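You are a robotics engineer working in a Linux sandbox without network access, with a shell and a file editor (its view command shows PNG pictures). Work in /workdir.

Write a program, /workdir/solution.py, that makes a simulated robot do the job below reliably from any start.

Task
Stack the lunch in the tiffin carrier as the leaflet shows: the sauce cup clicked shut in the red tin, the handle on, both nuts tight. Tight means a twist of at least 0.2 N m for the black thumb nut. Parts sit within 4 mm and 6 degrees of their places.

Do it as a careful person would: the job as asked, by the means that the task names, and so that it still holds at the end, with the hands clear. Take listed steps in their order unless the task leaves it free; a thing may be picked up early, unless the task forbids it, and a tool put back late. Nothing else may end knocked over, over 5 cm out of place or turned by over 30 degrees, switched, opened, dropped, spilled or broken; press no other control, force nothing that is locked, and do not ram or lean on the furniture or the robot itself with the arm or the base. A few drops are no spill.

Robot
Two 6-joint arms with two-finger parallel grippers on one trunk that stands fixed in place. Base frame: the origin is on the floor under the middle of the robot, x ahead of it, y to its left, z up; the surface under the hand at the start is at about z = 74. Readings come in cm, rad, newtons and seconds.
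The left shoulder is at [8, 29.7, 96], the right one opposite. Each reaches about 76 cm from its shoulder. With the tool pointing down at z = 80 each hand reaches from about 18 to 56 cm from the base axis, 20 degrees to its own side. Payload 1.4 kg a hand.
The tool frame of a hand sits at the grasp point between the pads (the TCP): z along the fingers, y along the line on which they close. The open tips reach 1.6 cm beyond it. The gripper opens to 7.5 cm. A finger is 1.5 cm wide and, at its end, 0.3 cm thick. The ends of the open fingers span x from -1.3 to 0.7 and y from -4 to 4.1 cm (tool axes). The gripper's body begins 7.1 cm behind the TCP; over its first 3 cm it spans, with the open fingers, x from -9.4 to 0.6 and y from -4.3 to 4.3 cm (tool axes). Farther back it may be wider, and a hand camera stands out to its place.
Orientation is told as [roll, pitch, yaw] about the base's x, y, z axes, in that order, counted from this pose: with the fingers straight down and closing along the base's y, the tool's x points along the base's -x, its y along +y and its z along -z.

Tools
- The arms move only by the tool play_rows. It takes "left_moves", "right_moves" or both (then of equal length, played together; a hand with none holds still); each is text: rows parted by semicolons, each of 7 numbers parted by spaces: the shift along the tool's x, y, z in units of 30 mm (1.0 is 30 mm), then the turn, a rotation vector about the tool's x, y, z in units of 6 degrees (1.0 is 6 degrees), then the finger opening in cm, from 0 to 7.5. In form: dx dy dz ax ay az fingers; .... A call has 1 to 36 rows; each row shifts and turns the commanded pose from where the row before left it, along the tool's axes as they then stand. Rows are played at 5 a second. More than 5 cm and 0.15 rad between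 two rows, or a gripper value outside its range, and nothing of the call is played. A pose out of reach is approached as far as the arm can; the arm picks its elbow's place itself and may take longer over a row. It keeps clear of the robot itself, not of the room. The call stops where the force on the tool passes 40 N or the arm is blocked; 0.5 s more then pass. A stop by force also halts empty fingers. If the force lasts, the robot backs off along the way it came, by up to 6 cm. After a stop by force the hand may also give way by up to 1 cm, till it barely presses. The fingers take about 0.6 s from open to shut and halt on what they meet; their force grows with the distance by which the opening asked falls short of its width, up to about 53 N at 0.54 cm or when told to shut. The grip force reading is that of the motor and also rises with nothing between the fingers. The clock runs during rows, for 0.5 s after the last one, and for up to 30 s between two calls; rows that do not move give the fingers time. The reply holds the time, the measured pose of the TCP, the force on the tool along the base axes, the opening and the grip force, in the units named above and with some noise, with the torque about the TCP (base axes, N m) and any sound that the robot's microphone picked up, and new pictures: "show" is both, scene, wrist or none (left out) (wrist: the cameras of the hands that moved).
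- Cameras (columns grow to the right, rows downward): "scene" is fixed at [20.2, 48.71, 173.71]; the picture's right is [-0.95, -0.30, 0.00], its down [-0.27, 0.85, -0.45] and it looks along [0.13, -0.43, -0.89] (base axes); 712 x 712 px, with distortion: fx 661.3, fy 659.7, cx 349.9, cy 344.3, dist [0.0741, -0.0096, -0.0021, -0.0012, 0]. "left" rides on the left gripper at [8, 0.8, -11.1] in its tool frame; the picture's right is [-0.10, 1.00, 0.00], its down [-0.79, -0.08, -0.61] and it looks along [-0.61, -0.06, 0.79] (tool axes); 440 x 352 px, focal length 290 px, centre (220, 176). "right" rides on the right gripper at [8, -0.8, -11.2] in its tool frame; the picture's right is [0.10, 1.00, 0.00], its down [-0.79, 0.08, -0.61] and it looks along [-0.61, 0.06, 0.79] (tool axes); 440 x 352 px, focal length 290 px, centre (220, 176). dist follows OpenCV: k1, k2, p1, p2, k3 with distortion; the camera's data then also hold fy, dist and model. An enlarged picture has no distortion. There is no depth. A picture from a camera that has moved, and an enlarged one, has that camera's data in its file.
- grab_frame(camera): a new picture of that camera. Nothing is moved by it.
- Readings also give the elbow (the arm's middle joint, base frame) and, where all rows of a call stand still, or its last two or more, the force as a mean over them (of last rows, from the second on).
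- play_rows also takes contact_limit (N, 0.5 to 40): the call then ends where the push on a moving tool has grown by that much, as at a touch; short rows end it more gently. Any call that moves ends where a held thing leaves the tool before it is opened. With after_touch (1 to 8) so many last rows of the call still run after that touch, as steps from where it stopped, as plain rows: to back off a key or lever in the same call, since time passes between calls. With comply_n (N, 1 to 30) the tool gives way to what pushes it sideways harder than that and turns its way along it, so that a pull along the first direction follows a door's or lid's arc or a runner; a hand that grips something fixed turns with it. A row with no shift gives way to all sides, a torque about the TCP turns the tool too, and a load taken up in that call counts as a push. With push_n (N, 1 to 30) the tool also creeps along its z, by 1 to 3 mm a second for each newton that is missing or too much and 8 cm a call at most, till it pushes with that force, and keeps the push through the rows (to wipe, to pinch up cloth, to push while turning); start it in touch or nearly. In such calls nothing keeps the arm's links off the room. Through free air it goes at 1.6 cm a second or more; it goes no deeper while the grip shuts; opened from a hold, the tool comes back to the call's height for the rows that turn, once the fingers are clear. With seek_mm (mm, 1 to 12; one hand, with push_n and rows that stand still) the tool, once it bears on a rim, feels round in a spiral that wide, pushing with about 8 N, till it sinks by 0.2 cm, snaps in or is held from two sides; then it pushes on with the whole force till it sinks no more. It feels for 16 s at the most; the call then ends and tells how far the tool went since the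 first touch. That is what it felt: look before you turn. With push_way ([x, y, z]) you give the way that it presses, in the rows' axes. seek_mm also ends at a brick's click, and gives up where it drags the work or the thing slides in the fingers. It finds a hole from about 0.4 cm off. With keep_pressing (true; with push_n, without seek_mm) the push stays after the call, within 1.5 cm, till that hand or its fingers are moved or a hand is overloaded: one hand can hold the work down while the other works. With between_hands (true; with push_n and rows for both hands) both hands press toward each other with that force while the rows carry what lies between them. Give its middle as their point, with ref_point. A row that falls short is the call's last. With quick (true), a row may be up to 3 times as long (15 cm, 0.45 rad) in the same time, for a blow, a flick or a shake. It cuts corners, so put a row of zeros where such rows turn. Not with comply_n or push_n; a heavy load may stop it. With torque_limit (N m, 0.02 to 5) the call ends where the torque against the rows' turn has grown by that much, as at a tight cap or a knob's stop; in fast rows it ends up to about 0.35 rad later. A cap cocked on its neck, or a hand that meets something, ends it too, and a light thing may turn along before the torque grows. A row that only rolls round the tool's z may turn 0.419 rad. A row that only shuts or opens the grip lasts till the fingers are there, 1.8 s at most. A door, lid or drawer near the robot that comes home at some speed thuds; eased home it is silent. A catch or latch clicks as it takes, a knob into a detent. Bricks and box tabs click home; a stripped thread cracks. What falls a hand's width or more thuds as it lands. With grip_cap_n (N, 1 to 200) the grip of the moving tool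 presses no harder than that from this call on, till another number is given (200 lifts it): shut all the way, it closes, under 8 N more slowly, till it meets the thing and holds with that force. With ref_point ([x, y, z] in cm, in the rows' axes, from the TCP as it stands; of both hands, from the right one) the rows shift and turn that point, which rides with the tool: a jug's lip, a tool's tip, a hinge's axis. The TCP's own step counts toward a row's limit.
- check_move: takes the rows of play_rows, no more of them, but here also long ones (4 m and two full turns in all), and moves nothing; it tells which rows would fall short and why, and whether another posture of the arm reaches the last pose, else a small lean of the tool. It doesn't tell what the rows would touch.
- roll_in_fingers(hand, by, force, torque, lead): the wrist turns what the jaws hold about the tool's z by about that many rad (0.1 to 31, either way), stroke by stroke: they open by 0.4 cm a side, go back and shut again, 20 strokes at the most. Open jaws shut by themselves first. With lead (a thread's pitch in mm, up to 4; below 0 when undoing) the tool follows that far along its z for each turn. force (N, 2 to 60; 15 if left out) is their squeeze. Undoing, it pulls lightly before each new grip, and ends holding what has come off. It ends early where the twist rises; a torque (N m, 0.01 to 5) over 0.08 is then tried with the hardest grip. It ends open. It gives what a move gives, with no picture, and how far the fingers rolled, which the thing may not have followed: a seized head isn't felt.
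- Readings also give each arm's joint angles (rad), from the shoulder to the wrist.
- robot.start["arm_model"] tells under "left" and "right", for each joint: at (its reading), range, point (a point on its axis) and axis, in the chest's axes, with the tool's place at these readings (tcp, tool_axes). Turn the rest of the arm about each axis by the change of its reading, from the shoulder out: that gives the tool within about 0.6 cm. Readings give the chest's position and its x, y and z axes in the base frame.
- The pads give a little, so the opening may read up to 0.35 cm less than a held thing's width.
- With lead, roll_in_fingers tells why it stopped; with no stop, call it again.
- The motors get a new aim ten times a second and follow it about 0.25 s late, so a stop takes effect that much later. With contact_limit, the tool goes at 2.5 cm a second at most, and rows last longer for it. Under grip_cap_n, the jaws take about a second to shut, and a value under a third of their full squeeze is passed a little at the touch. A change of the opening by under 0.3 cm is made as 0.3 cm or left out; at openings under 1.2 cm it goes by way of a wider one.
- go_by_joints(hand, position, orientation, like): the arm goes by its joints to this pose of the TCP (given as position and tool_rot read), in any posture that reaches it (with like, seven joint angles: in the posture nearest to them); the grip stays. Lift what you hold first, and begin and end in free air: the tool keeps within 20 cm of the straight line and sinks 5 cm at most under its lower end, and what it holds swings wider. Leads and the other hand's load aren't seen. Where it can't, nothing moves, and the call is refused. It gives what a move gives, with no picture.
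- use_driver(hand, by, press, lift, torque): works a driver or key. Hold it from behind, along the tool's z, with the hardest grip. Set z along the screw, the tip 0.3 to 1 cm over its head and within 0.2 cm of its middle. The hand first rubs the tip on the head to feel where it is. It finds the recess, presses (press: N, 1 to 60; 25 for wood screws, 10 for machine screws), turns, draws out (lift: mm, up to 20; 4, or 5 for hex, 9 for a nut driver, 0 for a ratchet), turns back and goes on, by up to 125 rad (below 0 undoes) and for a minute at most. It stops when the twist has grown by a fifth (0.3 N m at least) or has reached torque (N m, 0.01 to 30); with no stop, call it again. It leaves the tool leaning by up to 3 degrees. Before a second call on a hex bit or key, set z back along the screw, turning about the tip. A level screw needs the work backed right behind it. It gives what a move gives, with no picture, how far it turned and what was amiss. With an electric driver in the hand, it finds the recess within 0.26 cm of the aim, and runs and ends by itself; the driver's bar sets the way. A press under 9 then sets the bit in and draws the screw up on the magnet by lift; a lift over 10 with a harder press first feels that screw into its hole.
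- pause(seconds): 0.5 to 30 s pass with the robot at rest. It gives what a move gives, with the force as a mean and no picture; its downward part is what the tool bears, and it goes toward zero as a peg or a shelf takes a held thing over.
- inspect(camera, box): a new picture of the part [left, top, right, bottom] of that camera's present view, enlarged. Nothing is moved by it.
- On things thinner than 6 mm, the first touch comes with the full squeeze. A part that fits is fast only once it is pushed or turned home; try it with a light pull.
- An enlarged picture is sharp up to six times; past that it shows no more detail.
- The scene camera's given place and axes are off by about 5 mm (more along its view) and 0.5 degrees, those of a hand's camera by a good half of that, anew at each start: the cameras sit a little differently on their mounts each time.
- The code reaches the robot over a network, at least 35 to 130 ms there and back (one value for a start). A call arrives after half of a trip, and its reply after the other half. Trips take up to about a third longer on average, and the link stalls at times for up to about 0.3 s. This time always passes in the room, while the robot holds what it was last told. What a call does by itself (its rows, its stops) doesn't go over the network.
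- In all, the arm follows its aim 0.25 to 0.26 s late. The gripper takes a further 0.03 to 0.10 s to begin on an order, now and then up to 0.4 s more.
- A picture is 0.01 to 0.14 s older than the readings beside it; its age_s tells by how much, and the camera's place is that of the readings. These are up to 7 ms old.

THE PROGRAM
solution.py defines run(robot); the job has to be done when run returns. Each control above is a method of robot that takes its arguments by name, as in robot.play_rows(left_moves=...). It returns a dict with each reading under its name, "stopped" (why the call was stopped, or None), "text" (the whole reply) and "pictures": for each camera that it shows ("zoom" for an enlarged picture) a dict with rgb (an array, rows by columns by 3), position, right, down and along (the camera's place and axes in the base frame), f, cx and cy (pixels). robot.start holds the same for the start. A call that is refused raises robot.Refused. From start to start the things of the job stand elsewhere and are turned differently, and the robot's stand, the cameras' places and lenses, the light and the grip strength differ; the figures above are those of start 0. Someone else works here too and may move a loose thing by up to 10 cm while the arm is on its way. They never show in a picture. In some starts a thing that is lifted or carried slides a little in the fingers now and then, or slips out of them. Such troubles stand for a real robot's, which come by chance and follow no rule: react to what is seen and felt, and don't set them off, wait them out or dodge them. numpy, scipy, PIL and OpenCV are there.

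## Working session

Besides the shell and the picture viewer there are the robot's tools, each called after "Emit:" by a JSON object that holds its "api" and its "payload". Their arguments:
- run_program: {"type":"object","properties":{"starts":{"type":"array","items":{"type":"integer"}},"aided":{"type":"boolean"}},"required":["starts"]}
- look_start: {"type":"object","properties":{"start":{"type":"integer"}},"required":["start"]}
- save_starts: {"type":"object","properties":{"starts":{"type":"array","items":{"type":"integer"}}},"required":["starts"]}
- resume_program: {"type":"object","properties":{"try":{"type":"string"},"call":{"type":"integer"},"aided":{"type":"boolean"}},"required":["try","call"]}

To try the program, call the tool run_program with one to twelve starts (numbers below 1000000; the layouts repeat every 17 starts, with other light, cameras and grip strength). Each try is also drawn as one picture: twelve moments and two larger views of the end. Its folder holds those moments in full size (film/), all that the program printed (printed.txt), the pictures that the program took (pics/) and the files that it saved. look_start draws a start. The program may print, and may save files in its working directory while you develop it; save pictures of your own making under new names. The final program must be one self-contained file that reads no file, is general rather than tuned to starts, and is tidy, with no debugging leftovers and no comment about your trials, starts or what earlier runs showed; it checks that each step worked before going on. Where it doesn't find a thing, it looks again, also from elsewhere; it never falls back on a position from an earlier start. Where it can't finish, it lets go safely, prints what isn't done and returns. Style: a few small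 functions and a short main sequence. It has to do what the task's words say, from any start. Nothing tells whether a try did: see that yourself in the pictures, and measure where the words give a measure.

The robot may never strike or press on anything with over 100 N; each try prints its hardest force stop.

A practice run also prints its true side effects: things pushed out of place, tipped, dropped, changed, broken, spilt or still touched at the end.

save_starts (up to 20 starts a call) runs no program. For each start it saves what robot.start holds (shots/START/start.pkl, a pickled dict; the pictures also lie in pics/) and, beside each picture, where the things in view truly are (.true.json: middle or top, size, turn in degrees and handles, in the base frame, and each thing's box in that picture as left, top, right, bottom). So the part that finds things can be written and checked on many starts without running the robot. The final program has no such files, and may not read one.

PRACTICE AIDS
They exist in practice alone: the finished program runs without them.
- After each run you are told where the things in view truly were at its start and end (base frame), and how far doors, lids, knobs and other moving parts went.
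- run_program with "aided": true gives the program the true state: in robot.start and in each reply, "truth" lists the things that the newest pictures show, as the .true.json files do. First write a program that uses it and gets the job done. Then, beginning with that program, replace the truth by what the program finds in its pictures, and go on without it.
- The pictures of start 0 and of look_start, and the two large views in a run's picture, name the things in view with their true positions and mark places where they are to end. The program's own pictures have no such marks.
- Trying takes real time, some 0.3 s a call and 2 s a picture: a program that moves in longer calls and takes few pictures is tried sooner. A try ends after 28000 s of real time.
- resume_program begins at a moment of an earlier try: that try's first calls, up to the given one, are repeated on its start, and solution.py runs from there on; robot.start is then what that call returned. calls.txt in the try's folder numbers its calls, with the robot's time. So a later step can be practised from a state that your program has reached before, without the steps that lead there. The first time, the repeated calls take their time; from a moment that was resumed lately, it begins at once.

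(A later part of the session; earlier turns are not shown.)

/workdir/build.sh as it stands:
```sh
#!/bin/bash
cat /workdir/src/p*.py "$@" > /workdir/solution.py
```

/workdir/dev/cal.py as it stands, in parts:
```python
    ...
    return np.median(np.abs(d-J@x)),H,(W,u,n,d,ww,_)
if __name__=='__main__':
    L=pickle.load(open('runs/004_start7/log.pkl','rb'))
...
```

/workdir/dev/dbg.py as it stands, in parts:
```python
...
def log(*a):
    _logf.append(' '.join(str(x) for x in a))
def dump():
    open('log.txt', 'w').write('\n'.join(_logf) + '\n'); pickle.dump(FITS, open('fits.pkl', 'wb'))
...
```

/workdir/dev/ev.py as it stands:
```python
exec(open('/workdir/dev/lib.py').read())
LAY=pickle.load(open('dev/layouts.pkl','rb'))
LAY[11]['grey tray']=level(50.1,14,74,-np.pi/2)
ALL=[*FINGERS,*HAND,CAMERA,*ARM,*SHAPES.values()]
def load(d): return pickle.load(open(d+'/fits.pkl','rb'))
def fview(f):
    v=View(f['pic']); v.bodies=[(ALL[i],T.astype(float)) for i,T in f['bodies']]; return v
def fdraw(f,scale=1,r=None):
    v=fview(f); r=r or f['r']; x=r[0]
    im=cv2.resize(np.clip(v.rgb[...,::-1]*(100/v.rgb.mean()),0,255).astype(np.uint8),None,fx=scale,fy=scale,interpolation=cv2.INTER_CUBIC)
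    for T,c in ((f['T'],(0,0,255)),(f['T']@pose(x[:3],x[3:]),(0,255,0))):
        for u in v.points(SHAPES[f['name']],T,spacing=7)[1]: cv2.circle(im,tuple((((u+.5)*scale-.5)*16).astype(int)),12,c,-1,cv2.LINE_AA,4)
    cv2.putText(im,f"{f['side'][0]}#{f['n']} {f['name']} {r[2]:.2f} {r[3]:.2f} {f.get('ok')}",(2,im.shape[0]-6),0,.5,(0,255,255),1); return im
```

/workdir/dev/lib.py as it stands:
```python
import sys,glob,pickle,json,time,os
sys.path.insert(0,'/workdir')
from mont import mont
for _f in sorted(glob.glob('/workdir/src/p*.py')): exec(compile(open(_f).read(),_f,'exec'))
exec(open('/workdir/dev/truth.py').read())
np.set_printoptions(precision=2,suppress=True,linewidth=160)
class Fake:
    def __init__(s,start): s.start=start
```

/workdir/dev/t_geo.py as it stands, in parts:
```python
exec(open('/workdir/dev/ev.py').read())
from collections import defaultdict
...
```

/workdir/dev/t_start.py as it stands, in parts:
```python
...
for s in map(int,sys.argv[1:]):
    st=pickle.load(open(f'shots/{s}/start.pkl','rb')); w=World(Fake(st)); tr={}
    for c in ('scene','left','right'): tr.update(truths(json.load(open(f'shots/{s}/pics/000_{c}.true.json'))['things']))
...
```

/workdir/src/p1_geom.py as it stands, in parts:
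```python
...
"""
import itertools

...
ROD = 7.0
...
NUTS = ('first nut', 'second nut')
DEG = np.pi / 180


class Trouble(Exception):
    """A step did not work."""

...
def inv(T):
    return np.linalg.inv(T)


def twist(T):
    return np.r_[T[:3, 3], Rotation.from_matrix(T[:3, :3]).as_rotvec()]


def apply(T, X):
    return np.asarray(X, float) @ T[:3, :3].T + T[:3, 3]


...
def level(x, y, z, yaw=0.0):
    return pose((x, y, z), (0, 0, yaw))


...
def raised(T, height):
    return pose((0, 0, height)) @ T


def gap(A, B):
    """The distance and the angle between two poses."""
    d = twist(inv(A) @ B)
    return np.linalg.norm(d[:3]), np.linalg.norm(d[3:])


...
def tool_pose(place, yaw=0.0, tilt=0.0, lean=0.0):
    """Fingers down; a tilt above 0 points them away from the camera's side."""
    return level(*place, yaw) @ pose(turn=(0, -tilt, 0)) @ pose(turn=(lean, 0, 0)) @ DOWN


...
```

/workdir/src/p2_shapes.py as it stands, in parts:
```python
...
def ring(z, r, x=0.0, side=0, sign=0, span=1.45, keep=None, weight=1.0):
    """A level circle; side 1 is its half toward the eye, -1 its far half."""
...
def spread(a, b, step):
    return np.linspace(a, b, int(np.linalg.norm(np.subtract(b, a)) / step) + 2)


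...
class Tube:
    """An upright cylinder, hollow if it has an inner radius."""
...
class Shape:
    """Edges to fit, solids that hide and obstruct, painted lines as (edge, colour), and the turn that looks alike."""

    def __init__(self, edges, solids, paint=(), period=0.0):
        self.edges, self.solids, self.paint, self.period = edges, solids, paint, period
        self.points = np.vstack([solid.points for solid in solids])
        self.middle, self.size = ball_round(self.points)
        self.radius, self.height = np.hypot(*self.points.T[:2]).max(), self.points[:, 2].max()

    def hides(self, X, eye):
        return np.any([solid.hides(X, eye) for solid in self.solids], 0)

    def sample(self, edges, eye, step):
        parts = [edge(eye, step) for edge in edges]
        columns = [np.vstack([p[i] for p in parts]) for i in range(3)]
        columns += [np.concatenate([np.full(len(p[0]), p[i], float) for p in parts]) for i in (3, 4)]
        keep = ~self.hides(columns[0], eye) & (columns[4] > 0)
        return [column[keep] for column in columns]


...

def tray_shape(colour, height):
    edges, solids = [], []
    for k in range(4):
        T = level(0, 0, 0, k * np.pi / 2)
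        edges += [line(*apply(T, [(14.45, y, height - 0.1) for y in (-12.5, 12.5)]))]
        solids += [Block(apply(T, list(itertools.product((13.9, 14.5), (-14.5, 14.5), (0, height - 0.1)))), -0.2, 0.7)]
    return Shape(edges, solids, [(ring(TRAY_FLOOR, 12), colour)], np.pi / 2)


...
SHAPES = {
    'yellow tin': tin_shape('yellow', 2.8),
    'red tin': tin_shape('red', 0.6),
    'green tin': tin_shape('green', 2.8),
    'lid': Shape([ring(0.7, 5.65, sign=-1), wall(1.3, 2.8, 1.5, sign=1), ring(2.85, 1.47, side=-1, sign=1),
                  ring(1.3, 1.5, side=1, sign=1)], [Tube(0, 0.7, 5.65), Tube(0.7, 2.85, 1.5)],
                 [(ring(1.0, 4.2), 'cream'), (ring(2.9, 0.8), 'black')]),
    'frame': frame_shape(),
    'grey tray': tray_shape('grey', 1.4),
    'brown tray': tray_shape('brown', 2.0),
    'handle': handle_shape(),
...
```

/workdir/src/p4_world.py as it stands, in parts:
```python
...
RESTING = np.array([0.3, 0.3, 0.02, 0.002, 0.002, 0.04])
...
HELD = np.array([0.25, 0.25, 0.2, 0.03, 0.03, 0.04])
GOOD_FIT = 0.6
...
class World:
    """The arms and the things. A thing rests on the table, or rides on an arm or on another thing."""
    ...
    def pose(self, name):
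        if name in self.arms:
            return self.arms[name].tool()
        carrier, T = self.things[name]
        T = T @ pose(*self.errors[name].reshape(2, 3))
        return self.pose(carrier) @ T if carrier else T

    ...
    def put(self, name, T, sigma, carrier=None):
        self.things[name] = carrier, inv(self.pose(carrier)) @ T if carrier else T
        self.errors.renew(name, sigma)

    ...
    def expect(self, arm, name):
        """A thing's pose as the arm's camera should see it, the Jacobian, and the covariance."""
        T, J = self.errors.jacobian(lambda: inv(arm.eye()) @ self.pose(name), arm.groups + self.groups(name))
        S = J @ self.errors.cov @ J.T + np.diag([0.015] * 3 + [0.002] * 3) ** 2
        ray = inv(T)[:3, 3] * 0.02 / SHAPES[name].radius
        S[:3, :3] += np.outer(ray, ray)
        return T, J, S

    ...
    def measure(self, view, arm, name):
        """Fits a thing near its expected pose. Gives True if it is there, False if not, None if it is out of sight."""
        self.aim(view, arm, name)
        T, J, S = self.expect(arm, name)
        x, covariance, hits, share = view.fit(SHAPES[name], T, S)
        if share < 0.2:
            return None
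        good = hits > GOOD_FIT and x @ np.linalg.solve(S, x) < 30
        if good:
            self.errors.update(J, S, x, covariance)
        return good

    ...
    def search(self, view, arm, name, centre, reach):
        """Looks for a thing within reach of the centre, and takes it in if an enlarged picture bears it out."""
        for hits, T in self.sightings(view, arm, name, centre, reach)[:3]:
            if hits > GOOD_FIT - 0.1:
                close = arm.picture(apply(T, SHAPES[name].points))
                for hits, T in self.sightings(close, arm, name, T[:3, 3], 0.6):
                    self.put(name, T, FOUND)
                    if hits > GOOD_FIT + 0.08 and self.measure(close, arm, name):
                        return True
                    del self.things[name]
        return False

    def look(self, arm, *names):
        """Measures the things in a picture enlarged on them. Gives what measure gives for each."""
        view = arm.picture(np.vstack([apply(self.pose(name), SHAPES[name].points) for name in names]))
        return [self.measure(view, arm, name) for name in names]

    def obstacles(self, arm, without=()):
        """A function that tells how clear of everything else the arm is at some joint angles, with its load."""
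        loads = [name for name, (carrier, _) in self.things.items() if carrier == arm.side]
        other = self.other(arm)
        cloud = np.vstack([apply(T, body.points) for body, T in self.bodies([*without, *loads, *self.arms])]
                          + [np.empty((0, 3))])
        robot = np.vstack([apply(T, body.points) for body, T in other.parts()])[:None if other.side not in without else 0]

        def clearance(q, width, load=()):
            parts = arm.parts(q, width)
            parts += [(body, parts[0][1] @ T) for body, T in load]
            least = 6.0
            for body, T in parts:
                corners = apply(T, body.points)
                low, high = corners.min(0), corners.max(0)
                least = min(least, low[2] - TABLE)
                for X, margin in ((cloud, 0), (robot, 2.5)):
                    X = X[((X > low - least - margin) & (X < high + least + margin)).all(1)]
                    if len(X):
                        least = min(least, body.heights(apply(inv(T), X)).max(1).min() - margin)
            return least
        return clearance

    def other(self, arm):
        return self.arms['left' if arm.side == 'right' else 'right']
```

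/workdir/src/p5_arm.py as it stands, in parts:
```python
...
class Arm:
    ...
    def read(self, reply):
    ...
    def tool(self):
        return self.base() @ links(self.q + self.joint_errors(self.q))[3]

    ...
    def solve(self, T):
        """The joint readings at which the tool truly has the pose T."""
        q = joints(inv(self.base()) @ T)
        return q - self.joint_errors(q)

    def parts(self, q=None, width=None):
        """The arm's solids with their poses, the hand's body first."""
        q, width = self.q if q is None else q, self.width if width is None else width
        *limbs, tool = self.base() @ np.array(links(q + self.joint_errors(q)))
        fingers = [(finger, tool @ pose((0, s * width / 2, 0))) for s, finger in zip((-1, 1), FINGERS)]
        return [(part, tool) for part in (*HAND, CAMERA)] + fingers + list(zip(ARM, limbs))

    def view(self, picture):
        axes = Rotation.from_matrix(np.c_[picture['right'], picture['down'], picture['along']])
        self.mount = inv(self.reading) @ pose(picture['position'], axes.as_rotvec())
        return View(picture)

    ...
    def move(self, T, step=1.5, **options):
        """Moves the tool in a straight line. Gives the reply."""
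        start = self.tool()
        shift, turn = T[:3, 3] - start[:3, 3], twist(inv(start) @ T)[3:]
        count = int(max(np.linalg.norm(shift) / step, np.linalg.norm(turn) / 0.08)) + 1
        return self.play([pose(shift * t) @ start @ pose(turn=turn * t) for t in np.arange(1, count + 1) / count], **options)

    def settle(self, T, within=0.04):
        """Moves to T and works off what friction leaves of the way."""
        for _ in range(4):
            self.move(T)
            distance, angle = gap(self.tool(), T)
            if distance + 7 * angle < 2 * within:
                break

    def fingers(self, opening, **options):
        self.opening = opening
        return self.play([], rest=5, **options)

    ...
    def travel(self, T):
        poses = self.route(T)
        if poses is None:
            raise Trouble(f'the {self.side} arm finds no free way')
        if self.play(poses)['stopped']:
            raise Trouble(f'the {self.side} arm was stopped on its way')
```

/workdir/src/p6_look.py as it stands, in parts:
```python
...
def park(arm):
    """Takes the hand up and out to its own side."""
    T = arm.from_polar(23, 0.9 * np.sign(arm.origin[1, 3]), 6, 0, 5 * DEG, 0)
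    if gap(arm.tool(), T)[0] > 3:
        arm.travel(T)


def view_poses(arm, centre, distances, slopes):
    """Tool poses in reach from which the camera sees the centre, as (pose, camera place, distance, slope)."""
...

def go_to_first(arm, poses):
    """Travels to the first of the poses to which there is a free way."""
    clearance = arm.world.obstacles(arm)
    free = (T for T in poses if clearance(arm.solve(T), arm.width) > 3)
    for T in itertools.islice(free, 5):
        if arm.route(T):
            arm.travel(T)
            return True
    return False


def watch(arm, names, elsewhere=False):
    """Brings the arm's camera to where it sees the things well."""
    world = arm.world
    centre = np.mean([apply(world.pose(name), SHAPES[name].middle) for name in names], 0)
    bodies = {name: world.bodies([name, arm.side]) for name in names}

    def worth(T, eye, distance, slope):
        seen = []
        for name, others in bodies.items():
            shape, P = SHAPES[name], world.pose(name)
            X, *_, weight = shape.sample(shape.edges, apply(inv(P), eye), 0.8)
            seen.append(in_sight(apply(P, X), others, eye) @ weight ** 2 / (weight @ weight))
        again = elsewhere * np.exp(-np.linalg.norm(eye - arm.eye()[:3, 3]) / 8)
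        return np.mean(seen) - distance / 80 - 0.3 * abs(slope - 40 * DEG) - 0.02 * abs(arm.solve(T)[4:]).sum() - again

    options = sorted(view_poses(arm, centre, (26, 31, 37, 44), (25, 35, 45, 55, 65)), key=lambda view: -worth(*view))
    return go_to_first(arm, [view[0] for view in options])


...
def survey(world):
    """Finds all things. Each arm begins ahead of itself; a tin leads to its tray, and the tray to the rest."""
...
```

```bash
cd /workdir; python3 - <<'E'
p='/workdir/src/p2_shapes.py'; s=open(p).read()
s=s.replace('''    """Edges to fit, solids that hide and obstruct, painted lines as (edge, colour), and the turn that looks alike."""

    def __init__(self, edges, solids, paint=(), period=0.0):
        self.edges, self.solids, self.paint, self.period = edges, solids, paint, period''','''    """Edges to fit, solids that hide and obstruct, and painted lines as (edge, colour).

    The period is the turn after which it looks the same (0: round); the error is that of its measures.
    """

    def __init__(self, edges, solids, paint, period=0.0, error=0.02):
        self.edges, self.solids, self.paint, self.period, self.error = edges, solids, paint, period, error''')
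s=s.replace("def tray_shape(colour, height):","def tray_shape(colour):").replace("(14.45, y, height - 0.1)","(14.42, y, 1.35)").replace("(0, height - 0.1)","(0, 1.4)").replace("colour)], np.pi / 2)","colour)], np.pi / 2, 0.15)")
s=s.replace("tray_shape('grey', 1.4)","tray_shape('grey')").replace("tray_shape('brown', 2.0)","tray_shape('brown')")
s=s.replace("ring(0.7, 5.65, sign=-1)","ring(0.85, 5.67, sign=-1)").replace("ring(1.3, 1.5, side=1, sign=1)]","ring(1.4, 1.47, side=1, sign=1)]").replace("Tube(0, 0.7, 5.65), Tube(0.7, 2.85, 1.5)","Tube(0, 0.85, 5.65), Tube(0.85, 2.85, 1.5)").replace("(ring(2.9, 0.8), 'black')])","(ring(2.9, 0.8), 'black')], error=0.06)")
open(p,'w').write(s)
p='/workdir/src/p4_world.py'; s=open(p).read()
s=s.replace('''        S = J @ self.errors.cov @ J.T + np.diag([0.015] * 3 + [0.002] * 3) ** 2
        ray = inv(T)[:3, 3] * 0.02 / SHAPES[name].radius
''','''        S = J @ self.errors.cov @ J.T + np.diag(SHAPES[name].error * np.array([0.7] * 3 + [0.1] * 3)) ** 2
        ray = inv(T)[:3, 3] * SHAPES[name].error / SHAPES[name].radius
''').replace('''        if share < 0.2:
            return None
        good = hits > GOOD_FIT and x @ np.linalg.solve(S, x) < 30
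''','''        vague = np.trace(S[:3, :3]) > 1
        if share < (0.5 if vague else 0.25):
            return None
        good = hits > GOOD_FIT + 0.1 * vague and x @ np.linalg.solve(S, x) < 30
''').replace("if hits > GOOD_FIT + 0.08 and","if hits > GOOD_FIT + 0.1 and")
open(p,'w').write(s)
E
cat > src/p7_plan.py <<'E'

# ---------------------------------------------------------------- planning

PADS = pose((0.4, 0, -0.7))  # from the middle of the pads to the TCP
TIN_GRIP = Grip(width=0.33, opening=2.2, tips=3.35, force=200)
NUT_GRIP = Grip(width=2.6, opening=4.2, tips=0.4, force=200)
GRIPS = {'frame': Grip(0.58, 3.5, 13.0, 200), 'yellow tin': TIN_GRIP, 'green tin': TIN_GRIP, 'red tin': TIN_GRIP,
         'cup': Grip(4.1, 5.6, 1.05, 12), 'cap': Grip(4.8, 6.3, 0.25, 12), 'lid': Grip(3.0, 5.0, 1.6, 200),
         'handle': Grip(1.6, 4.0, 5.8, 200), 'first nut': NUT_GRIP, 'second nut': NUT_GRIP}
# On what each part sits, where on it, and the heights over that seat at which it is lined up on its way down.
SEATS = {'yellow tin': Seat('frame', (0, 0, 0.4), (16.6, 15.75)), 'green tin': Seat('frame', (0, 0, 5.0), (12.0, 11.15)),
         'red tin': Seat('frame', (0, 0, 9.6), (7.4, 6.55)), 'cup': Seat('red tin', (0, 0, 0.6), (5.5, 1.0)),
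         'cap': Seat('cup', (0, 0, 2.0), (4.0, 1.2)), 'lid': Seat('red tin', (0, 0, 4.6), (6.0, 0.9)),
         'handle': Seat('frame', (0, 0, 14.3), (6.1, 5.25)),
         'first nut': Seat('frame', (ROD, 0, 18.9), (1.6, 0.65)), 'second nut': Seat('frame', (-ROD, 0, 18.9), (1.6, 0.65))}
LIFT = 4.0


def grasps(name, tilts=(0, 10, 20, 30)):
    """The tool poses in which a thing can be held, in the thing's own frame."""
    around = np.radians(np.arange(0, 360, 15))
    across = around[np.abs(np.sin(around)) > 0.7]
    if 'tin' in name:
        spots = [(5.35 * np.cos(a), 5.35 * np.sin(a), a + s * np.pi / 2) for a in across for s in (-1, 1)]
    elif name == 'frame':
        spots = [(x, 0, a) for x in (-ROD, ROD) for a in across]
    else:
        spots = [(0, 0, a) for a in (around[::12] if name == 'handle' else around)]
    return [tool_pose((x, y, GRIPS[name].tips + 0.9 * np.cos(tilt) + np.sin(tilt)), yaw, tilt) @ PADS
            for tilt in np.radians(tilts) for x, y, yaw in spots]


def alike(name):
    """The turns that leave a thing the same."""
    return [level(0, 0, 0, a) for a in np.arange(0, 6.28, SHAPES[name].period or 15 * DEG)]


def strain(arm, without=()):
    """A function that tells how awkward it is to work at a tool pose and to rise from it; infinite if impossible."""
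    clearance, known = arm.world.obstacles(arm, [arm.world.other(arm).side, *without]), {}

    def cost(T, width, rise):
        qs = [arm.solve(raised(T, h)) for h in (0, rise / 2, rise)]
        room = min(map(joint_room, qs))
        if room < 0.05:
            return np.inf
        free = min(clearance(q, width) for q in qs)
        return 0.1 / room + 0.5 / free + (1 + T[2, 2]) * 3 if free > 0.15 else np.inf

    def remembered(T, width, rise):
        key = (*T.round(2).ravel(), width, rise)
        if key not in known:
            known[key] = cost(T, width, rise)
        return known[key]
    return remembered


def best_carry(costs, name, start, goal, rise, tilts=(0, 10, 20, 30)):
    """The easiest way for one arm to take a thing from start to goal: (cost, grasp, goal turned to suit)."""
    best, grip = (np.inf, None, None), GRIPS[name]
    for G in grasps(name, tilts):
        taking = costs(start @ G, grip.opening, LIFT)
        for turn in alike(name) if taking < best[0] else ():
            total = taking + costs(goal @ turn @ G, grip.width + 1.0, rise)
            if total < best[0]:
                best = total, G, turn
    return best

E
sed -i 's/^import itertools$/import itertools\nfrom collections import namedtuple/' src/p1_geom.py
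python3 - <<'E'
p='/workdir/src/p1_geom.py'; s=open(p).read()
s=s.replace('''DEG = np.pi / 180
''','''DEG = np.pi / 180

Grip = namedtuple('Grip', 'width opening tips force')
Seat = namedtuple('Seat', 'base place stations')
''')
open(p,'w').write(s)
E
cat > dev/t_plan.py <<'E'
exec(open('/workdir/dev/ev.py').read())
def mk(s):
    w=World(Fake(pickle.load(open(f'shots/{s}/start.pkl','rb'))))
    for n,T in LAY[s].items(): w.put(n,T,RESTING)
    return w
def sim(w,F):
    w.put('frame',F,RESTING); out=[]
    for n,seat in SEATS.items():
        goal=w.pose(seat.base)@pose(seat.place); r=[]
        for a in w.arms.values():
            c=best_carry(strain(a),n,w.pose(n),goal,seat.stations[0],(0,) if 'nut' in n else (0,10,20,30))
            r.append((c[0],a.side[0],c[1]))
        c=min(r,key=lambda c:c[0]); out.append(f'{n[:3]}:{c[1]}{c[0]:.1f}/{np.degrees(np.arccos(-c[2][2,2])):.0f}' if c[2] is not None else f'{n[:3]}:----')
        w.put(n,goal,RESTING)
    return out
if __name__=='__main__':
  for s in map(int,sys.argv[1:]):
    g,b=LAY[s]['grey tray'][:2,3],LAY[s]['brown tray'][:2,3]; m=(g+b)/2+[-5,0]
    for yaw in (-30,0,30,90):
        t=time.time(); print(s,m,yaw,' '.join(sim(mk(s),level(*m,74,yaw*DEG))),round(time.time()-t))
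E
(python3 dev/t_plan.py 0 5 9 > /tmp/a.txt &  python3 dev/t_plan.py 1 11 15 > /tmp/b.txt; wait); cat /tmp/a.txt /tmp/b.txt
```

```text
0 [33.1  -7.05] -30 yel:l2.1/10 gre:l2.2/10 red:r1.7/10 cup:l2.2/20 cap:l2.0/10 lid:r1.5/10 han:r2.2/20 fir:---- sec:l4.2/0 6
0 [33.1  -7.05] 0 yel:r2.5/20 gre:l2.3/10 red:r1.6/10 cup:l2.1/20 cap:l1.9/10 lid:r1.5/10 han:r1.5/20 fir:---- sec:l4.6/0 6
0 [33.1  -7.05] 30 yel:r2.4/30 gre:l2.5/0 red:r1.5/10 cup:l2.1/20 cap:l2.0/10 lid:r1.5/10 han:r1.4/20 fir:---- sec:---- 6
0 [33.1  -7.05] 90 yel:l2.3/10 gre:l2.2/10 red:r1.6/10 cup:l2.2/20 cap:l2.0/10 lid:r1.5/10 han:r1.6/20 fir:l2.6/0 sec:---- 6
5 [ 42.1  -22.15] -30 yel:r2.1/10 gre:r2.5/30 red:r1.6/10 cup:r2.2/20 cap:r2.9/30 lid:r1.8/20 han:r1.5/20 fir:---- sec:---- 5
5 [ 42.1  -22.15] 0 yel:r2.0/10 gre:r2.4/30 red:r1.5/10 cup:r2.2/20 cap:r2.9/30 lid:r1.8/20 han:r1.4/20 fir:---- sec:---- 5
5 [ 42.1  -22.15] 30 yel:r2.0/10 gre:r2.4/30 red:r1.5/10 cup:r2.2/20 cap:r2.9/30 lid:r1.8/20 han:r1.4/20 fir:---- sec:---- 5
5 [ 42.1  -22.15] 90 yel:r2.1/10 gre:r2.4/30 red:r1.7/10 cup:r2.2/20 cap:r2.9/30 lid:r1.8/20 han:---- fir:---- sec:---- 5
9 [43.5 -8.3] -30 yel:l2.6/30 gre:l2.6/30 red:r1.7/20 cup:l2.8/30 cap:l2.6/30 lid:r1.9/20 han:r2.2/30 fir:---- sec:---- 4
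9 [43.5 -8.3] 0 yel:r2.5/30 gre:l2.5/30 red:r1.7/20 cup:l2.8/30 cap:l2.6/30 lid:r1.9/20 han:r1.6/20 fir:---- sec:---- 4
9 [43.5 -8.3] 30 yel:r2.4/30 gre:l2.7/30 red:r1.7/20 cup:l2.8/30 cap:l2.6/30 lid:r1.9/20 han:r1.4/20 fir:---- sec:---- 4
9 [43.5 -8.3] 90 yel:r2.5/30 gre:l2.6/30 red:r1.7/10 cup:l2.8/30 cap:l2.6/30 lid:r1.9/20 han:r2.2/30 fir:---- sec:---- 4
1 [38.95  0.25] -30 yel:l2.1/10 gre:l2.3/10 red:r1.8/10 cup:l2.0/20 cap:l1.9/10 lid:r1.7/20 han:---- fir:---- sec:l1.8/0 5
1 [38.95  0.25] 0 yel:l2.2/10 gre:l2.3/10 red:r1.7/20 cup:l2.0/20 cap:l1.9/10 lid:r1.7/20 han:r1.9/30 fir:---- sec:l1.8/0 5
1 [38.95  0.25] 30 yel:l2.3/10 gre:l2.5/30 red:r1.7/20 cup:l2.0/20 cap:l1.9/10 lid:r1.7/20 han:r1.5/20 fir:---- sec:l2.1/0 5
1 [38.95  0.25] 90 yel:l2.4/10 gre:l2.3/10 red:r1.7/10 cup:l2.0/20 cap:l1.9/10 lid:r1.7/20 han:r1.9/30 fir:l1.7/0 sec:---- 6
11 [ 44.6 -17. ] -30 yel:r2.4/10 gre:---- red:r1.6/10 cup:---- cap:---- lid:r1.8/20 han:r1.7/20 fir:---- sec:---- 4
11 [ 44.6 -17. ] 0 yel:r2.2/10 gre:---- red:r1.6/10 cup:---- cap:---- lid:r1.8/20 han:r1.4/20 fir:---- sec:---- 4
11 [ 44.6 -17. ] 30 yel:r2.1/10 gre:---- red:r1.6/10 cup:---- cap:---- lid:r1.8/20 han:r1.4/20 fir:---- sec:---- 4
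11 [ 44.6 -17. ] 90 yel:r2.3/10 gre:---- red:r1.7/10 cup:---- cap:---- lid:r1.8/20 han:r3.3/30 fir:---- sec:---- 4
15 [28.45 -7.4 ] -30 yel:l2.2/10 gre:l2.1/10 red:r1.7/10 cup:l2.3/20 cap:l2.0/10 lid:r1.4/10 han:r2.3/10 fir:---- sec:l2.0/0 6
15 [28.45 -7.4 ] 0 yel:r2.4/20 gre:l2.2/10 red:r1.6/10 cup:l2.3/20 cap:l1.9/10 lid:r1.4/10 han:r1.5/10 fir:---- sec:l2.1/0 6
15 [28.45 -7.4 ] 30 yel:r2.4/20 gre:l2.3/0 red:r1.6/10 cup:l2.3/20 cap:l2.0/10 lid:r1.4/10 han:r1.4/10 fir:l2.9/0 sec:l3.0/0 7
15 [28.45 -7.4 ] 90 yel:l2.2/10 gre:l2.1/10 red:r1.6/10 cup:l2.3/20 cap:l2.0/10 lid:r1.4/10 han:r1.5/10 fir:l1.6/0 sec:---- 7
```

```bash
cd /workdir; python3 - <<'E'
p='/workdir/src/p4_world.py'; s=open(p).read()
s=s.replace('''    def obstacles(self, arm, without=()):
        """A function that tells how clear of everything else the arm is at some joint angles, with its load."""''','''    def obstacles(self, arm, without=(), sink=0.0):
        """A function that tells how clear of all else the arm is with its load. The other arm may yet sink so far."""''')
s=s.replace('''        robot = np.vstack([apply(T, body.points) for body, T in other.parts()])[:None if other.side not in without else 0]
''','''        robot = np.vstack([apply(T, body.points) - (0, 0, h) for body, T in other.parts() for h in spread(0, sink, 4)])
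        robot = robot[:0] if other.side in without else robot
''')
open(p,'w').write(s)
p='/workdir/src/p6_look.py'; s=open(p).read()
s=s.replace("def go_to_first(arm, poses):","def go_to_first(arm, poses, sink=0.0):").replace("arm.world.obstacles(arm)\n","arm.world.obstacles(arm, sink=sink)\n").replace("def watch(arm, names, elsewhere=False):","def watch(arm, names, elsewhere=False, sink=0.0):").replace('''    options = sorted(view_poses(arm, centre, (26, 31, 37, 44), (25, 35, 45, 55, 65)), key=lambda view: -worth(*view))
    return go_to_first(arm, [view[0] for view in options])''','''    options = sorted(view_poses(arm, centre, (26, 31, 37, 44), (25, 35, 45, 55, 65)), key=lambda view: -worth(*view))
    return go_to_first(arm, [view[0] for view in options], sink)''')
s=s.replace("    centre = np.mean([apply(world.pose(name), SHAPES[name].middle) for name in names], 0)","    centre = apply(world.pose(names[0]), SHAPES[names[0]].middle)")
open(p,'w').write(s)
E
cat > src/p8_skills.py <<'E'

# ---------------------------------------------------------------- handling

TOUCH = 12


def holds(arm, name):
    return GRIPS[name].width * 0.8 - 0.12 < arm.width < GRIPS[name].width + 0.35


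def take(arm, name, G):
    """Grips a thing with the tool at G on it."""
    world, grip = arm.world, GRIPS[name]
    park(world.other(arm))
    planned = world.pose(name)
    arm.fingers(grip.opening)
    arm.travel(raised(planned @ G, LIFT))
    if not world.look(arm, name)[0] or gap(world.pose(name), planned)[0] > 1:
        raise Trouble(f'the {name} is not where it was')
    arm.settle(raised(world.pose(name) @ G, 2.0), 0.1)
    world.look(arm, name)
    if arm.move(world.pose(name) @ G, 0.5, contact_limit=TOUCH)['stopped']:
        raise Trouble(f'the fingers met something at the {name}')
    arm.settle(world.pose(name) @ G, 0.06)
    arm.fingers(0, grip_cap_n=grip.force)
    if not holds(arm, name):
        raise Trouble(f'the fingers missed the {name}')
    world.put(name, world.pose(name), HELD, arm.side)


def tool_for(arm, name, T):
    """The tool pose that gives the held thing the pose T."""
    return T @ inv(arm.world.pose(name)) @ arm.tool()


def let_go(arm, name, T, carrier=None, rise=LIFT):
    """Opens the fingers on a thing that now rests at T, and rises from it."""
    arm.fingers(GRIPS[name].width + 1.0)
    arm.world.put(name, T, RESTING, carrier)
    arm.move(raised(arm.tool(), rise))


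def line_up(arm, name, base, goal):
    """Steers the held thing to goal() with both cameras."""
    world = arm.world
    watcher = world.other(arm)
    for _ in range(7):
        arm.settle(tool_for(arm, name, goal()))
        seen = world.look(watcher, name, base)
        own = world.look(arm, name, base)
        D = inv(goal()) @ world.pose(name)
        rim = np.array([(x, 0, 3) for x in (-1, 1)]) * (min(SHAPES[name].radius, ROD), 0, 1)
        miss = apply(D, rim) - rim
        log('  line', name, seen, own, miss.round(2).tolist(), np.degrees(twist(D)[3:]).round(1))
        if seen[0] and np.abs(miss[:, :2]).max() < 0.05 and np.abs(miss[:, 2]).max() < 0.12:
            return
    raise Trouble(f'the {name} could not be lined up')


def bring(arm, name, turn):
    """Carries the held part to its seat and lowers it there."""
    world, seat = arm.world, SEATS[name]
    goal = lambda height: raised(world.pose(seat.base) @ pose(seat.place) @ turn, height)
    arm.move(raised(arm.tool(), LIFT))
    world.look(arm, name)
    arm.travel(tool_for(arm, name, goal(seat.stations[0] + 0.8)))
    watch(world.other(arm), [name, seat.base], sink=seat.stations[0])
    for height in seat.stations:
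        line_up(arm, name, seat.base, lambda: goal(height))
    while height > 0:
        height = max(height - (0.8 if height > seat.stations[1] - 1 else 3), 0)
        reply = arm.move(tool_for(arm, name, goal(height)), 0.4, contact_limit=TOUCH)
        log('  down', name, round(height, 2), reply['stopped'], arm.force, (inv(goal(height)) @ world.pose(name))[:3, 3], arm.width)
        if reply['stopped']:
            break
    return goal(0)

E
cat >> dev/dbg.py <<'E'
class Spy:
    def __init__(s, robot): s.robot = robot; s.start = robot.start; s.Refused = robot.Refused; s.n = 0; s.truth = {}
    def __getattr__(s, k):
        f = getattr(s.robot, k)
        def g(**a):
            r = f(**a); s.n += 1; _state['call'] = s.n
            snd = r.get('sound') or [l for l in r['text'].split('\n') if 'sound' in l.lower() or 'heard' in l.lower()]
            if r.get('stopped') or snd: log('  !!', s.n, k, r.get('stopped'), snd)
            for t in r.get('truth') or []: s.truth[t['name']] = t
            s.last = r
            return r
        return g
def tell(spy, *names):
    r = spy.grab_frame(camera='scene')
    log('TRUTH call', spy.n, [(t['name'], t['centre'], t['foot_top_z'], t['yaw'], t.get('tilt')) for t in r.get('truth') or [] if any(n in t['name'] for n in names)])
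E
cat > dev/exp7.py <<'E'
def run(robot):
    spy=Spy(robot); w=World(spy); t=time.process_time()
    try:
        survey(w)
        m=(w.pose('grey tray')[:2,3]+w.pose('brown tray')[:2,3])/2+[-5,0]; F=level(*m,74,25*DEG); arm=w.arms['right']
        park(w.arms['left']); c,G,turn=best_carry(strain(arm,['frame']),'frame',w.pose('frame'),F,7.5); log('FRAME',c)
        take(arm,'frame',G); a=arm.tool(); b=F@turn@G
        arm.move(raised(a,1.2),.5); tell(spy,'frame'); arm.move(raised(b,1.2),1.0); tell(spy,'frame'); arm.move(b,.4); let_go(arm,'frame',F@turn,rise=7.5); tell(spy,'frame')
        watch(arm,['frame']); log(w.look(arm,'frame'))
        for n,seat in list(SEATS.items())[:5]:
            goal=w.pose(seat.base)@pose(seat.place)
            plans=[(best_carry(strain(a),n,w.pose(n),goal,seat.stations[0]),a) for a in w.arms.values()]
            (c,G,turn),arm=min(plans,key=lambda p:p[0][0]); log('PART',n,arm.side,c,'call',spy.n)
            take(arm,n,G); log('  width',arm.width); T=bring(arm,n,turn); tell(spy,'tin','frame','cup')
            let_go(arm,n,T,'frame',seat.stations[0]+1); log(w.look(w.other(arm),n,seat.base)); tell(spy,'tin','frame','cup')
    except Trouble as e: print(e)
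    finally:
        dump(); print('cpu',round(time.process_time()-t),'pics',_state['n'])
E
./build.sh dev/dbg.py dev/exp7.py
```

```text
(no output)
```

Emit:
{"api": "run_program", "payload": {"starts": [17,32,26], "aided": true}}

```text
start 17: the program ran to its end; ended at 84 s after 52 calls; force stops 0; side effects: none; picture: runs/009_start17/film.png
truly, at the start (base frame, cm): tiffin frame middle [44.3, -5.1, 83.6], turned -159.0 degrees; yellow rice tin middle [32.2, 19.7, 76.9], turned -93.0 degrees; green adobo tin middle [46.2, 19.0, 76.9], turned -93.0 degrees; red sauce tin middle [29.9, -41.8, 76.9], turned -88.0 degrees; sauce cup middle [30.0, 35.5, 75.8], turned 30.0 degrees; tiffin lid middle [45.0, -44.1, 75.9], turned -34.0 degrees; carrying handle middle [36.3, -27.5, 78.5], turned 2.0 degrees; sauce cup lid middle [38.8, 32.9, 74.9], turned 87.0 degrees; black thumb nut middle [44.3, 36.0, 75.2], turned 97.0 degrees; black thumb nut middle [52.2, 29.7, 75.2], turned -87.0 degrees; brown tray middle [36.8, -37.5, 75.0], turned -88.0 degrees; grey tray middle [39.4, 23.4, 74.7], turned -93.0 degrees
truly, at the end (base frame, cm): tiffin frame middle [44.3, -5.1, 83.6], turned -159.0 degrees; yellow rice tin middle [32.2, 19.7, 76.9], turned -93.0 degrees; green adobo tin middle [46.2, 19.0, 76.9], turned -93.0 degrees; red sauce tin middle [29.9, -41.8, 76.9], turned -88.0 degrees; sauce cup middle [30.0, 35.5, 75.8], turned 30.0 degrees; tiffin lid middle [45.0, -44.1, 75.9], turned -34.0 degrees; carrying handle middle [36.3, -27.5, 78.5], turned 2.0 degrees; sauce cup lid middle [38.8, 32.9, 74.9], turned 87.0 degrees; black thumb nut middle [44.3, 36.0, 75.2], turned 97.0 degrees; black thumb nut middle [52.2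, 29.7, 75.2], turned -87.0 degrees; brown tray middle [36.8, -37.5, 75.0], turned -88.0 degrees; leaflet middle [70.6, -10.1, 87.3], turned -99.0 degrees; grey tray middle [39.4, 23.4, 74.7], turned -93.0 degrees
the right arm finds no free way
cpu 32 pics 37

start 32: the program ran to its end; ended at 150 s after 79 calls; force stops 0; side effects: none; picture: runs/009_start32/film.png
truly, at the start (base frame, cm): tiffin frame middle [29.2, -8.0, 83.6], turned 115.0 degrees; yellow rice tin middle [28.5, 19.8, 76.9], turned -94.0 degrees; green adobo tin middle [41.7, 19.8, 76.9], turned -87.0 degrees; red sauce tin middle [25.3, -42.2, 76.9], turned -90.0 degrees; sauce cup middle [25.8, 33.2, 75.8], turned 102.0 degrees; tiffin lid middle [40.6, -37.8, 75.9], turned -110.0 degrees; carrying handle middle [32.4, -28.2, 78.5], turned 0.0 degrees; sauce cup lid middle [33.1, 32.9, 74.9], turned 93.0 degrees; black thumb nut middle [38.9, 33.1, 75.2], turned 93.0 degrees; grey tray middle [34.6, 23.4, 74.7], turned -87.0 degrees; brown tray middle [32.3, -38.2, 75.0], turned -90.0 degrees; leaflet middle [67.2, 2.3, 87.3], turned -85.0 degrees
truly, at the end (base frame, cm): tiffin frame middle [29.2, -8.0, 83.6], turned 115.0 degrees; yellow rice tin middle [28.5, 19.8, 76.9], turned -94.0 degrees; green adobo tin middle [41.7, 19.8, 76.9], turned -87.0 degrees; red sauce tin middle [25.3, -42.2, 76.9], turned -90.0 degrees; sauce cup middle [25.8, 33.2, 75.8], turned 102.0 degrees; tiffin lid middle [40.6, -37.8, 75.9], turned -110.0 degrees; carrying handle middle [32.4, -28.2, 78.5], turned 0.0 degrees; sauce cup lid middle [33.1, 32.9, 74.9], turned 93.0 degrees; black thumb nut middle [38.9, 33.1, 75.2], turned 93.0 degrees; black thumb nut middle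 [47.0, 34.5, 75.2], turned -69.0 degrees; brown tray middle [32.3, -38.2, 75.0], turned -90.0 degrees; grey tray middle [34.6, 23.4, 74.7], turned -87.0 degrees; leaflet middle [67.2, 2.3, 87.3], turned -85.0 degrees
the right arm finds no free way
cpu 44 pics 50

start 26: the program ran to its end; ended at 387 s after 261 calls; force stops 0; side effects: tiffin cup is still touched; picture: runs/009_start26/film.png
truly, at the start (base frame, cm): tiffin frame middle [53.0, -6.7, 83.6], turned 6.0 degrees; yellow rice tin middle [39.4, 18.5, 76.9], turned -91.0 degrees; green adobo tin middle [53.4, 18.3, 76.9], turned -91.0 degrees; red sauce tin middle [44.1, -43.7, 76.9], turned -84.0 degrees; sauce cup middle [38.3, 33.1, 75.8], turned -81.0 degrees; tiffin lid middle [58.9, -46.1, 75.9], turned 172.0 degrees; sauce cup lid middle [45.6, 31.9, 74.9], turned 89.0 degrees; black thumb nut middle [51.8, 34.2, 75.2], turned 40.0 degrees; black thumb nut middle [57.0, 33.3, 75.2], turned 50.0 degrees; brown tray middle [50.6, -39.0, 75.0], turned -84.0 degrees; grey tray middle [46.4, 22.4, 74.7], turned -91.0 degrees
truly, at the end (base frame, cm): tiffin frame middle [43.9, -9.1, 83.6], turned 20.0 degrees; yellow rice tin middle [43.9, -9.0, 77.1], turned -160.0 degrees; green adobo tin middle [44.1, -7.8, 82.0], turned -142.0 degrees; red sauce tin middle [43.9, -9.1, 86.6], turned 20.0 degrees; sauce cup middle [43.6, -9.1, 86.6], turned 147.0 degrees; tiffin lid middle [58.9, -46.1, 75.9], turned 172.0 degrees; carrying handle middle [49.5, -29.1, 78.5], turned 6.0 degrees; sauce cup lid middle [45.6, 31.9, 74.9], turned 89.0 degrees; black thumb nut middle [51.8, 34.2, 75.2], turned 40.0 degrees; black thumb nut middle [57.0, 33.3, 75.2], turned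 50.0 degrees; grey tray middle [46.4, 22.4, 74.7], turned -91.0 degrees; brown tray middle [50.6, -39.0, 75.0], turned -84.0 degrees; leaflet middle [80.9, -6.6, 87.3], turned -87.0 degrees
the cup could not be lined up
cpu 49 pics 90
```

```bash
cd /workdir; grep -v "^  see" runs/009_start26/log.txt | cut -c1-260 | head -70
```

```text
FRAME 0.7579787861554149
TRUTH call 50 [('tiffin frame', [52.6, -7.0, 83.9], [73.9, 94.0], 5.0, 3)]
TRUTH call 52 [('tiffin frame', [43.0, -9.7, 84.3], [73.7, 94.8], 24.0, 6)]
TRUTH call 56 [('tiffin frame', [43.5, -9.8, 83.6], [74.0, 93.2], 23.0, 0)]
[np.True_]
PART yellow tin right 2.435393217285426 call 58
  width 0.35
  line yellow tin [np.True_, np.True_] [np.True_, None] [[0.26, 0.28, -0.09], [0.26, 0.32, -0.05]] [ 0.1 -0.2  0.2]
  line yellow tin [np.True_, np.True_] [np.True_, None] [[-0.01, 0.03, 0.04], [-0.01, 0.05, 0.03]] [-0.   0.1  0.1]
  line yellow tin [np.True_, np.True_] [np.True_, None] [[0.01, 0.0, 0.02], [0.01, 0.01, 0.06]] [ 0.1 -0.2  0. ]
  down yellow tin 14.95 None [1.  2.7 6. ] [ 0.16 -0.05  0.28] 0.35
  down yellow tin 14.15 None [-2.8 -3.5 -2.8] [-0.05 -0.37 -0.07] 0.35
  down yellow tin 11.15 None [-3.3 -1.9 -1.2] [-0.24 -0.16 -0.05] 0.35
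  down yellow tin 8.15 None [-0.6 -0.7  0. ] [-0.16 -0.04  0.01] 0.35
  down yellow tin 5.15 None [-1.5  0.  -0.5] [0.07 0.11 0.03] 0.35
  down yellow tin 2.15 None [-0.8  0.1 -0.8] [ 0.2   0.18 -0.07] 0.35
  down yellow tin 0 None [-3.6 -0.4  6.8] [ 0.62 -0.05  0.43] 0.35
TRUTH call 95 [('tiffin frame', [44.0, -9.1, 83.6], [74.0, 93.2], 21.0, 0), ('yellow rice tin', [44.0, -9.1, 77.3], [74.4, 80.2], -159.0, 3), ('green adobo tin', [53.4, 18.3, 76.9], [74.4, 79.4], -91.0, 0), ('red sauce tin', [44.1, -43.7, 76.9], [74.4, 79.4], 
[np.True_, np.False_]
TRUTH call 99 [('tiffin frame', [44.0, -9.1, 83.6], [74.0, 93.2], 21.0, 0), ('yellow rice tin', [44.0, -9.0, 77.1], [74.6, 79.6], -159.0, 0), ('green adobo tin', [53.4, 18.3, 76.9], [74.4, 79.4], -91.0, 0), ('red sauce tin', [44.1, -43.7, 76.9], [74.4, 79.4], 
PART green tin left 2.5830707698680015 call 99
  width 0.35
  line green tin [np.True_, None] [np.True_, None] [[0.01, 0.26, -0.46], [0.01, 0.19, -0.52]] [ 0.7  0.2 -0.3]
  line green tin [np.True_, None] [np.True_, None] [[0.13, -0.04, 0.0], [0.13, 0.01, 0.01]] [-0.2 -0.   0.2]
  line green tin [np.True_, None] [np.True_, None] [[0.03, -0.02, -0.07], [0.03, 0.01, -0.06]] [-0.1 -0.   0.1]
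  line green tin [np.True_, None] [np.True_, None] [[0.02, -0.02, -0.11], [0.02, -0.02, -0.07]] [-0.1 -0.1 -0. ]
  down green tin 10.35 None [ 2.3 -3.5  5.3] [ 0.09 -0.02  0.52] 0.35
  !! 138 play_rows stopped in row 5 (left hand): the force on the tool changed by as much as was asked; the commanded pose now lies on the row's line, as far along as the tool got []
  down green tin 9.55 stopped in row 5 (left hand): the force on the tool changed by as much as was asked; the commanded pose now lies on the row's line, as far along as the tool got [-1.2  1.7  5.2] [ 0.11 -0.36  1.15] 0.35
TRUTH call 139 [('tiffin frame', [44.0, -9.1, 83.6], [74.0, 93.2], 21.0, 0), ('yellow rice tin', [44.0, -9.0, 77.1], [74.6, 79.6], -159.0, 0), ('green adobo tin', [43.5, -9.9, 92.3], [89.5, 95.2], -159.0, 3), ('red sauce tin', [44.1, -43.7, 76.9], [74.4, 79.4]
[np.False_, np.True_]
TRUTH call 143 [('tiffin frame', [44.0, -9.1, 83.6], [74.0, 93.2], 20.0, 0), ('yellow rice tin', [43.9, -9.1, 77.1], [74.6, 79.6], -160.0, 0), ('green adobo tin', [44.1, -8.0, 82.0], [77.7, 86.2], -142.0, 11), ('red sauce tin', [44.1, -43.7, 76.9], [74.4, 79.4
PART red tin right 1.5226760113620879 call 143
  width 0.38
  line red tin [np.True_, np.True_] [np.True_, None] [[0.36, 0.07, -0.09], [0.36, 0.1, 0.0]] [ 0.1 -0.4  0.1]
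  line red tin [np.True_, np.True_] [np.True_, None] [[-0.06, 0.04, 0.04], [-0.06, 0.05, 0.01]] [0.  0.1 0. ]
  line red tin [np.True_, np.True_] [np.True_, None] [[-0.05, 0.01, 0.05], [-0.05, 0.02, 0.01]] [0.  0.2 0.1]
  line red tin [np.True_, np.True_] [np.True_, None] [[0.1, -0.09, -0.32], [0.1, -0.06, -0.26]] [-0.  -0.2  0.1]
  line red tin [np.True_, np.True_] [np.True_, None] [[0.28, -0.01, -0.2], [0.27, 0.01, -0.07]] [ 0.1 -0.5  0.1]
  line red tin [np.True_, np.True_] [np.True_, None] [[0.01, -0.02, 0.06], [0.01, -0.03, 0.04]] [ 0.   0.1 -0. ]
  down red tin 5.75 None [ 0.1 -0.3  0.2] [-0.11 -0.05  0.21] 0.38
  down red tin 4.95 None [-0.7 -0.1  0.5] [-0.1   0.02  0.  ] 0.38
  down red tin 1.95 None [-1.4 -0.7  0.3] [-0.07 -0.07  0.14] 0.38
  !! 191 play_rows stopped in row 7 (right hand): the force on the tool changed by as much as was asked; the commanded pose now lies on the row's line, as far along as the tool got []
  down red tin 0 stopped in row 7 (right hand): the force on the tool changed by as much as was asked; the commanded pose now lies on the row's line, as far along as the tool got [-1.  -0.7  2.5] [-0.04 -0.08  0.55] 0.38
TRUTH call 192 [('tiffin frame', [43.9, -9.1, 83.6], [74.0, 93.2], 20.0, 0), ('yellow rice tin', [43.9, -9.1, 77.1], [74.6, 79.6], -160.0, 0), ('green adobo tin', [44.1, -8.0, 82.0], [77.9, 86.0], -142.0, 9), ('red sauce tin', [43.9, -9.2, 86.7], [84.1, 89.3],
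[np.False_, np.True_]
TRUTH call 196 [('tiffin frame', [43.9, -9.1, 83.6], [74.0, 93.2], 20.0, 0), ('yellow rice tin', [43.9, -9.1, 77.1], [74.6, 79.6], -160.0, 0), ('green adobo tin', [44.1, -8.0, 82.0], [77.9, 86.0], -142.0, 9), ('red sauce tin', [43.9, -9.2, 86.7], [83.9, 89.4],
PART cup left 2.8853546555796377 call 196
  width 3.97
  line cup [np.True_, np.False_] [np.True_, np.False_] [[-0.06, 0.12, 0.32], [-0.06, 0.1, 0.32]] [ 0.8  0.1 -0.3]
  line cup [np.True_, np.False_] [np.True_, np.False_] [[-0.01, -0.01, 0.01], [-0.01, -0.02, 0.0]] [-0.1  0.  -0.1]
  line cup [None, np.False_] [np.False_, np.False_] [[0.08, 0.19, 0.02], [0.08, 0.2, 0.04]] [ 0.6 -0.3  0.2]
  line cup [None, np.False_] [np.False_, np.False_] [[0.01, 0.04, 0.03], [0.01, 0.04, 0.01]] [0.1 0.4 0. ]
  line cup [None, np.False_] [np.False_, np.False_] [[-0.13, 0.01, -0.13], [-0.13, 0.02, -0.14]] [0.1 0.2 0.1]
  line cup [None, np.False_] [np.False_, np.False_] [[-0.02, -0.02, -0.08], [-0.02, -0.01, -0.09]] [-0.   0.1  0.1]
  line cup [None, np.False_] [np.False_, np.False_] [[-0.02, -0.03, -0.03], [-0.02, -0.03, -0.04]] [-0.1  0.  -0. ]
  line cup [None, np.False_] [np.False_, np.False_] [[0.01, -0.04, 0.0], [0.01, -0.05, 0.01]] [-0.1 -0.  -0.1]
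  line cup [None, np.False_] [np.False_, np.False_] [[0.01, -0.04, 0.0], [0.01, -0.05, 0.01]] [-0.2 -0.  -0.1]
```

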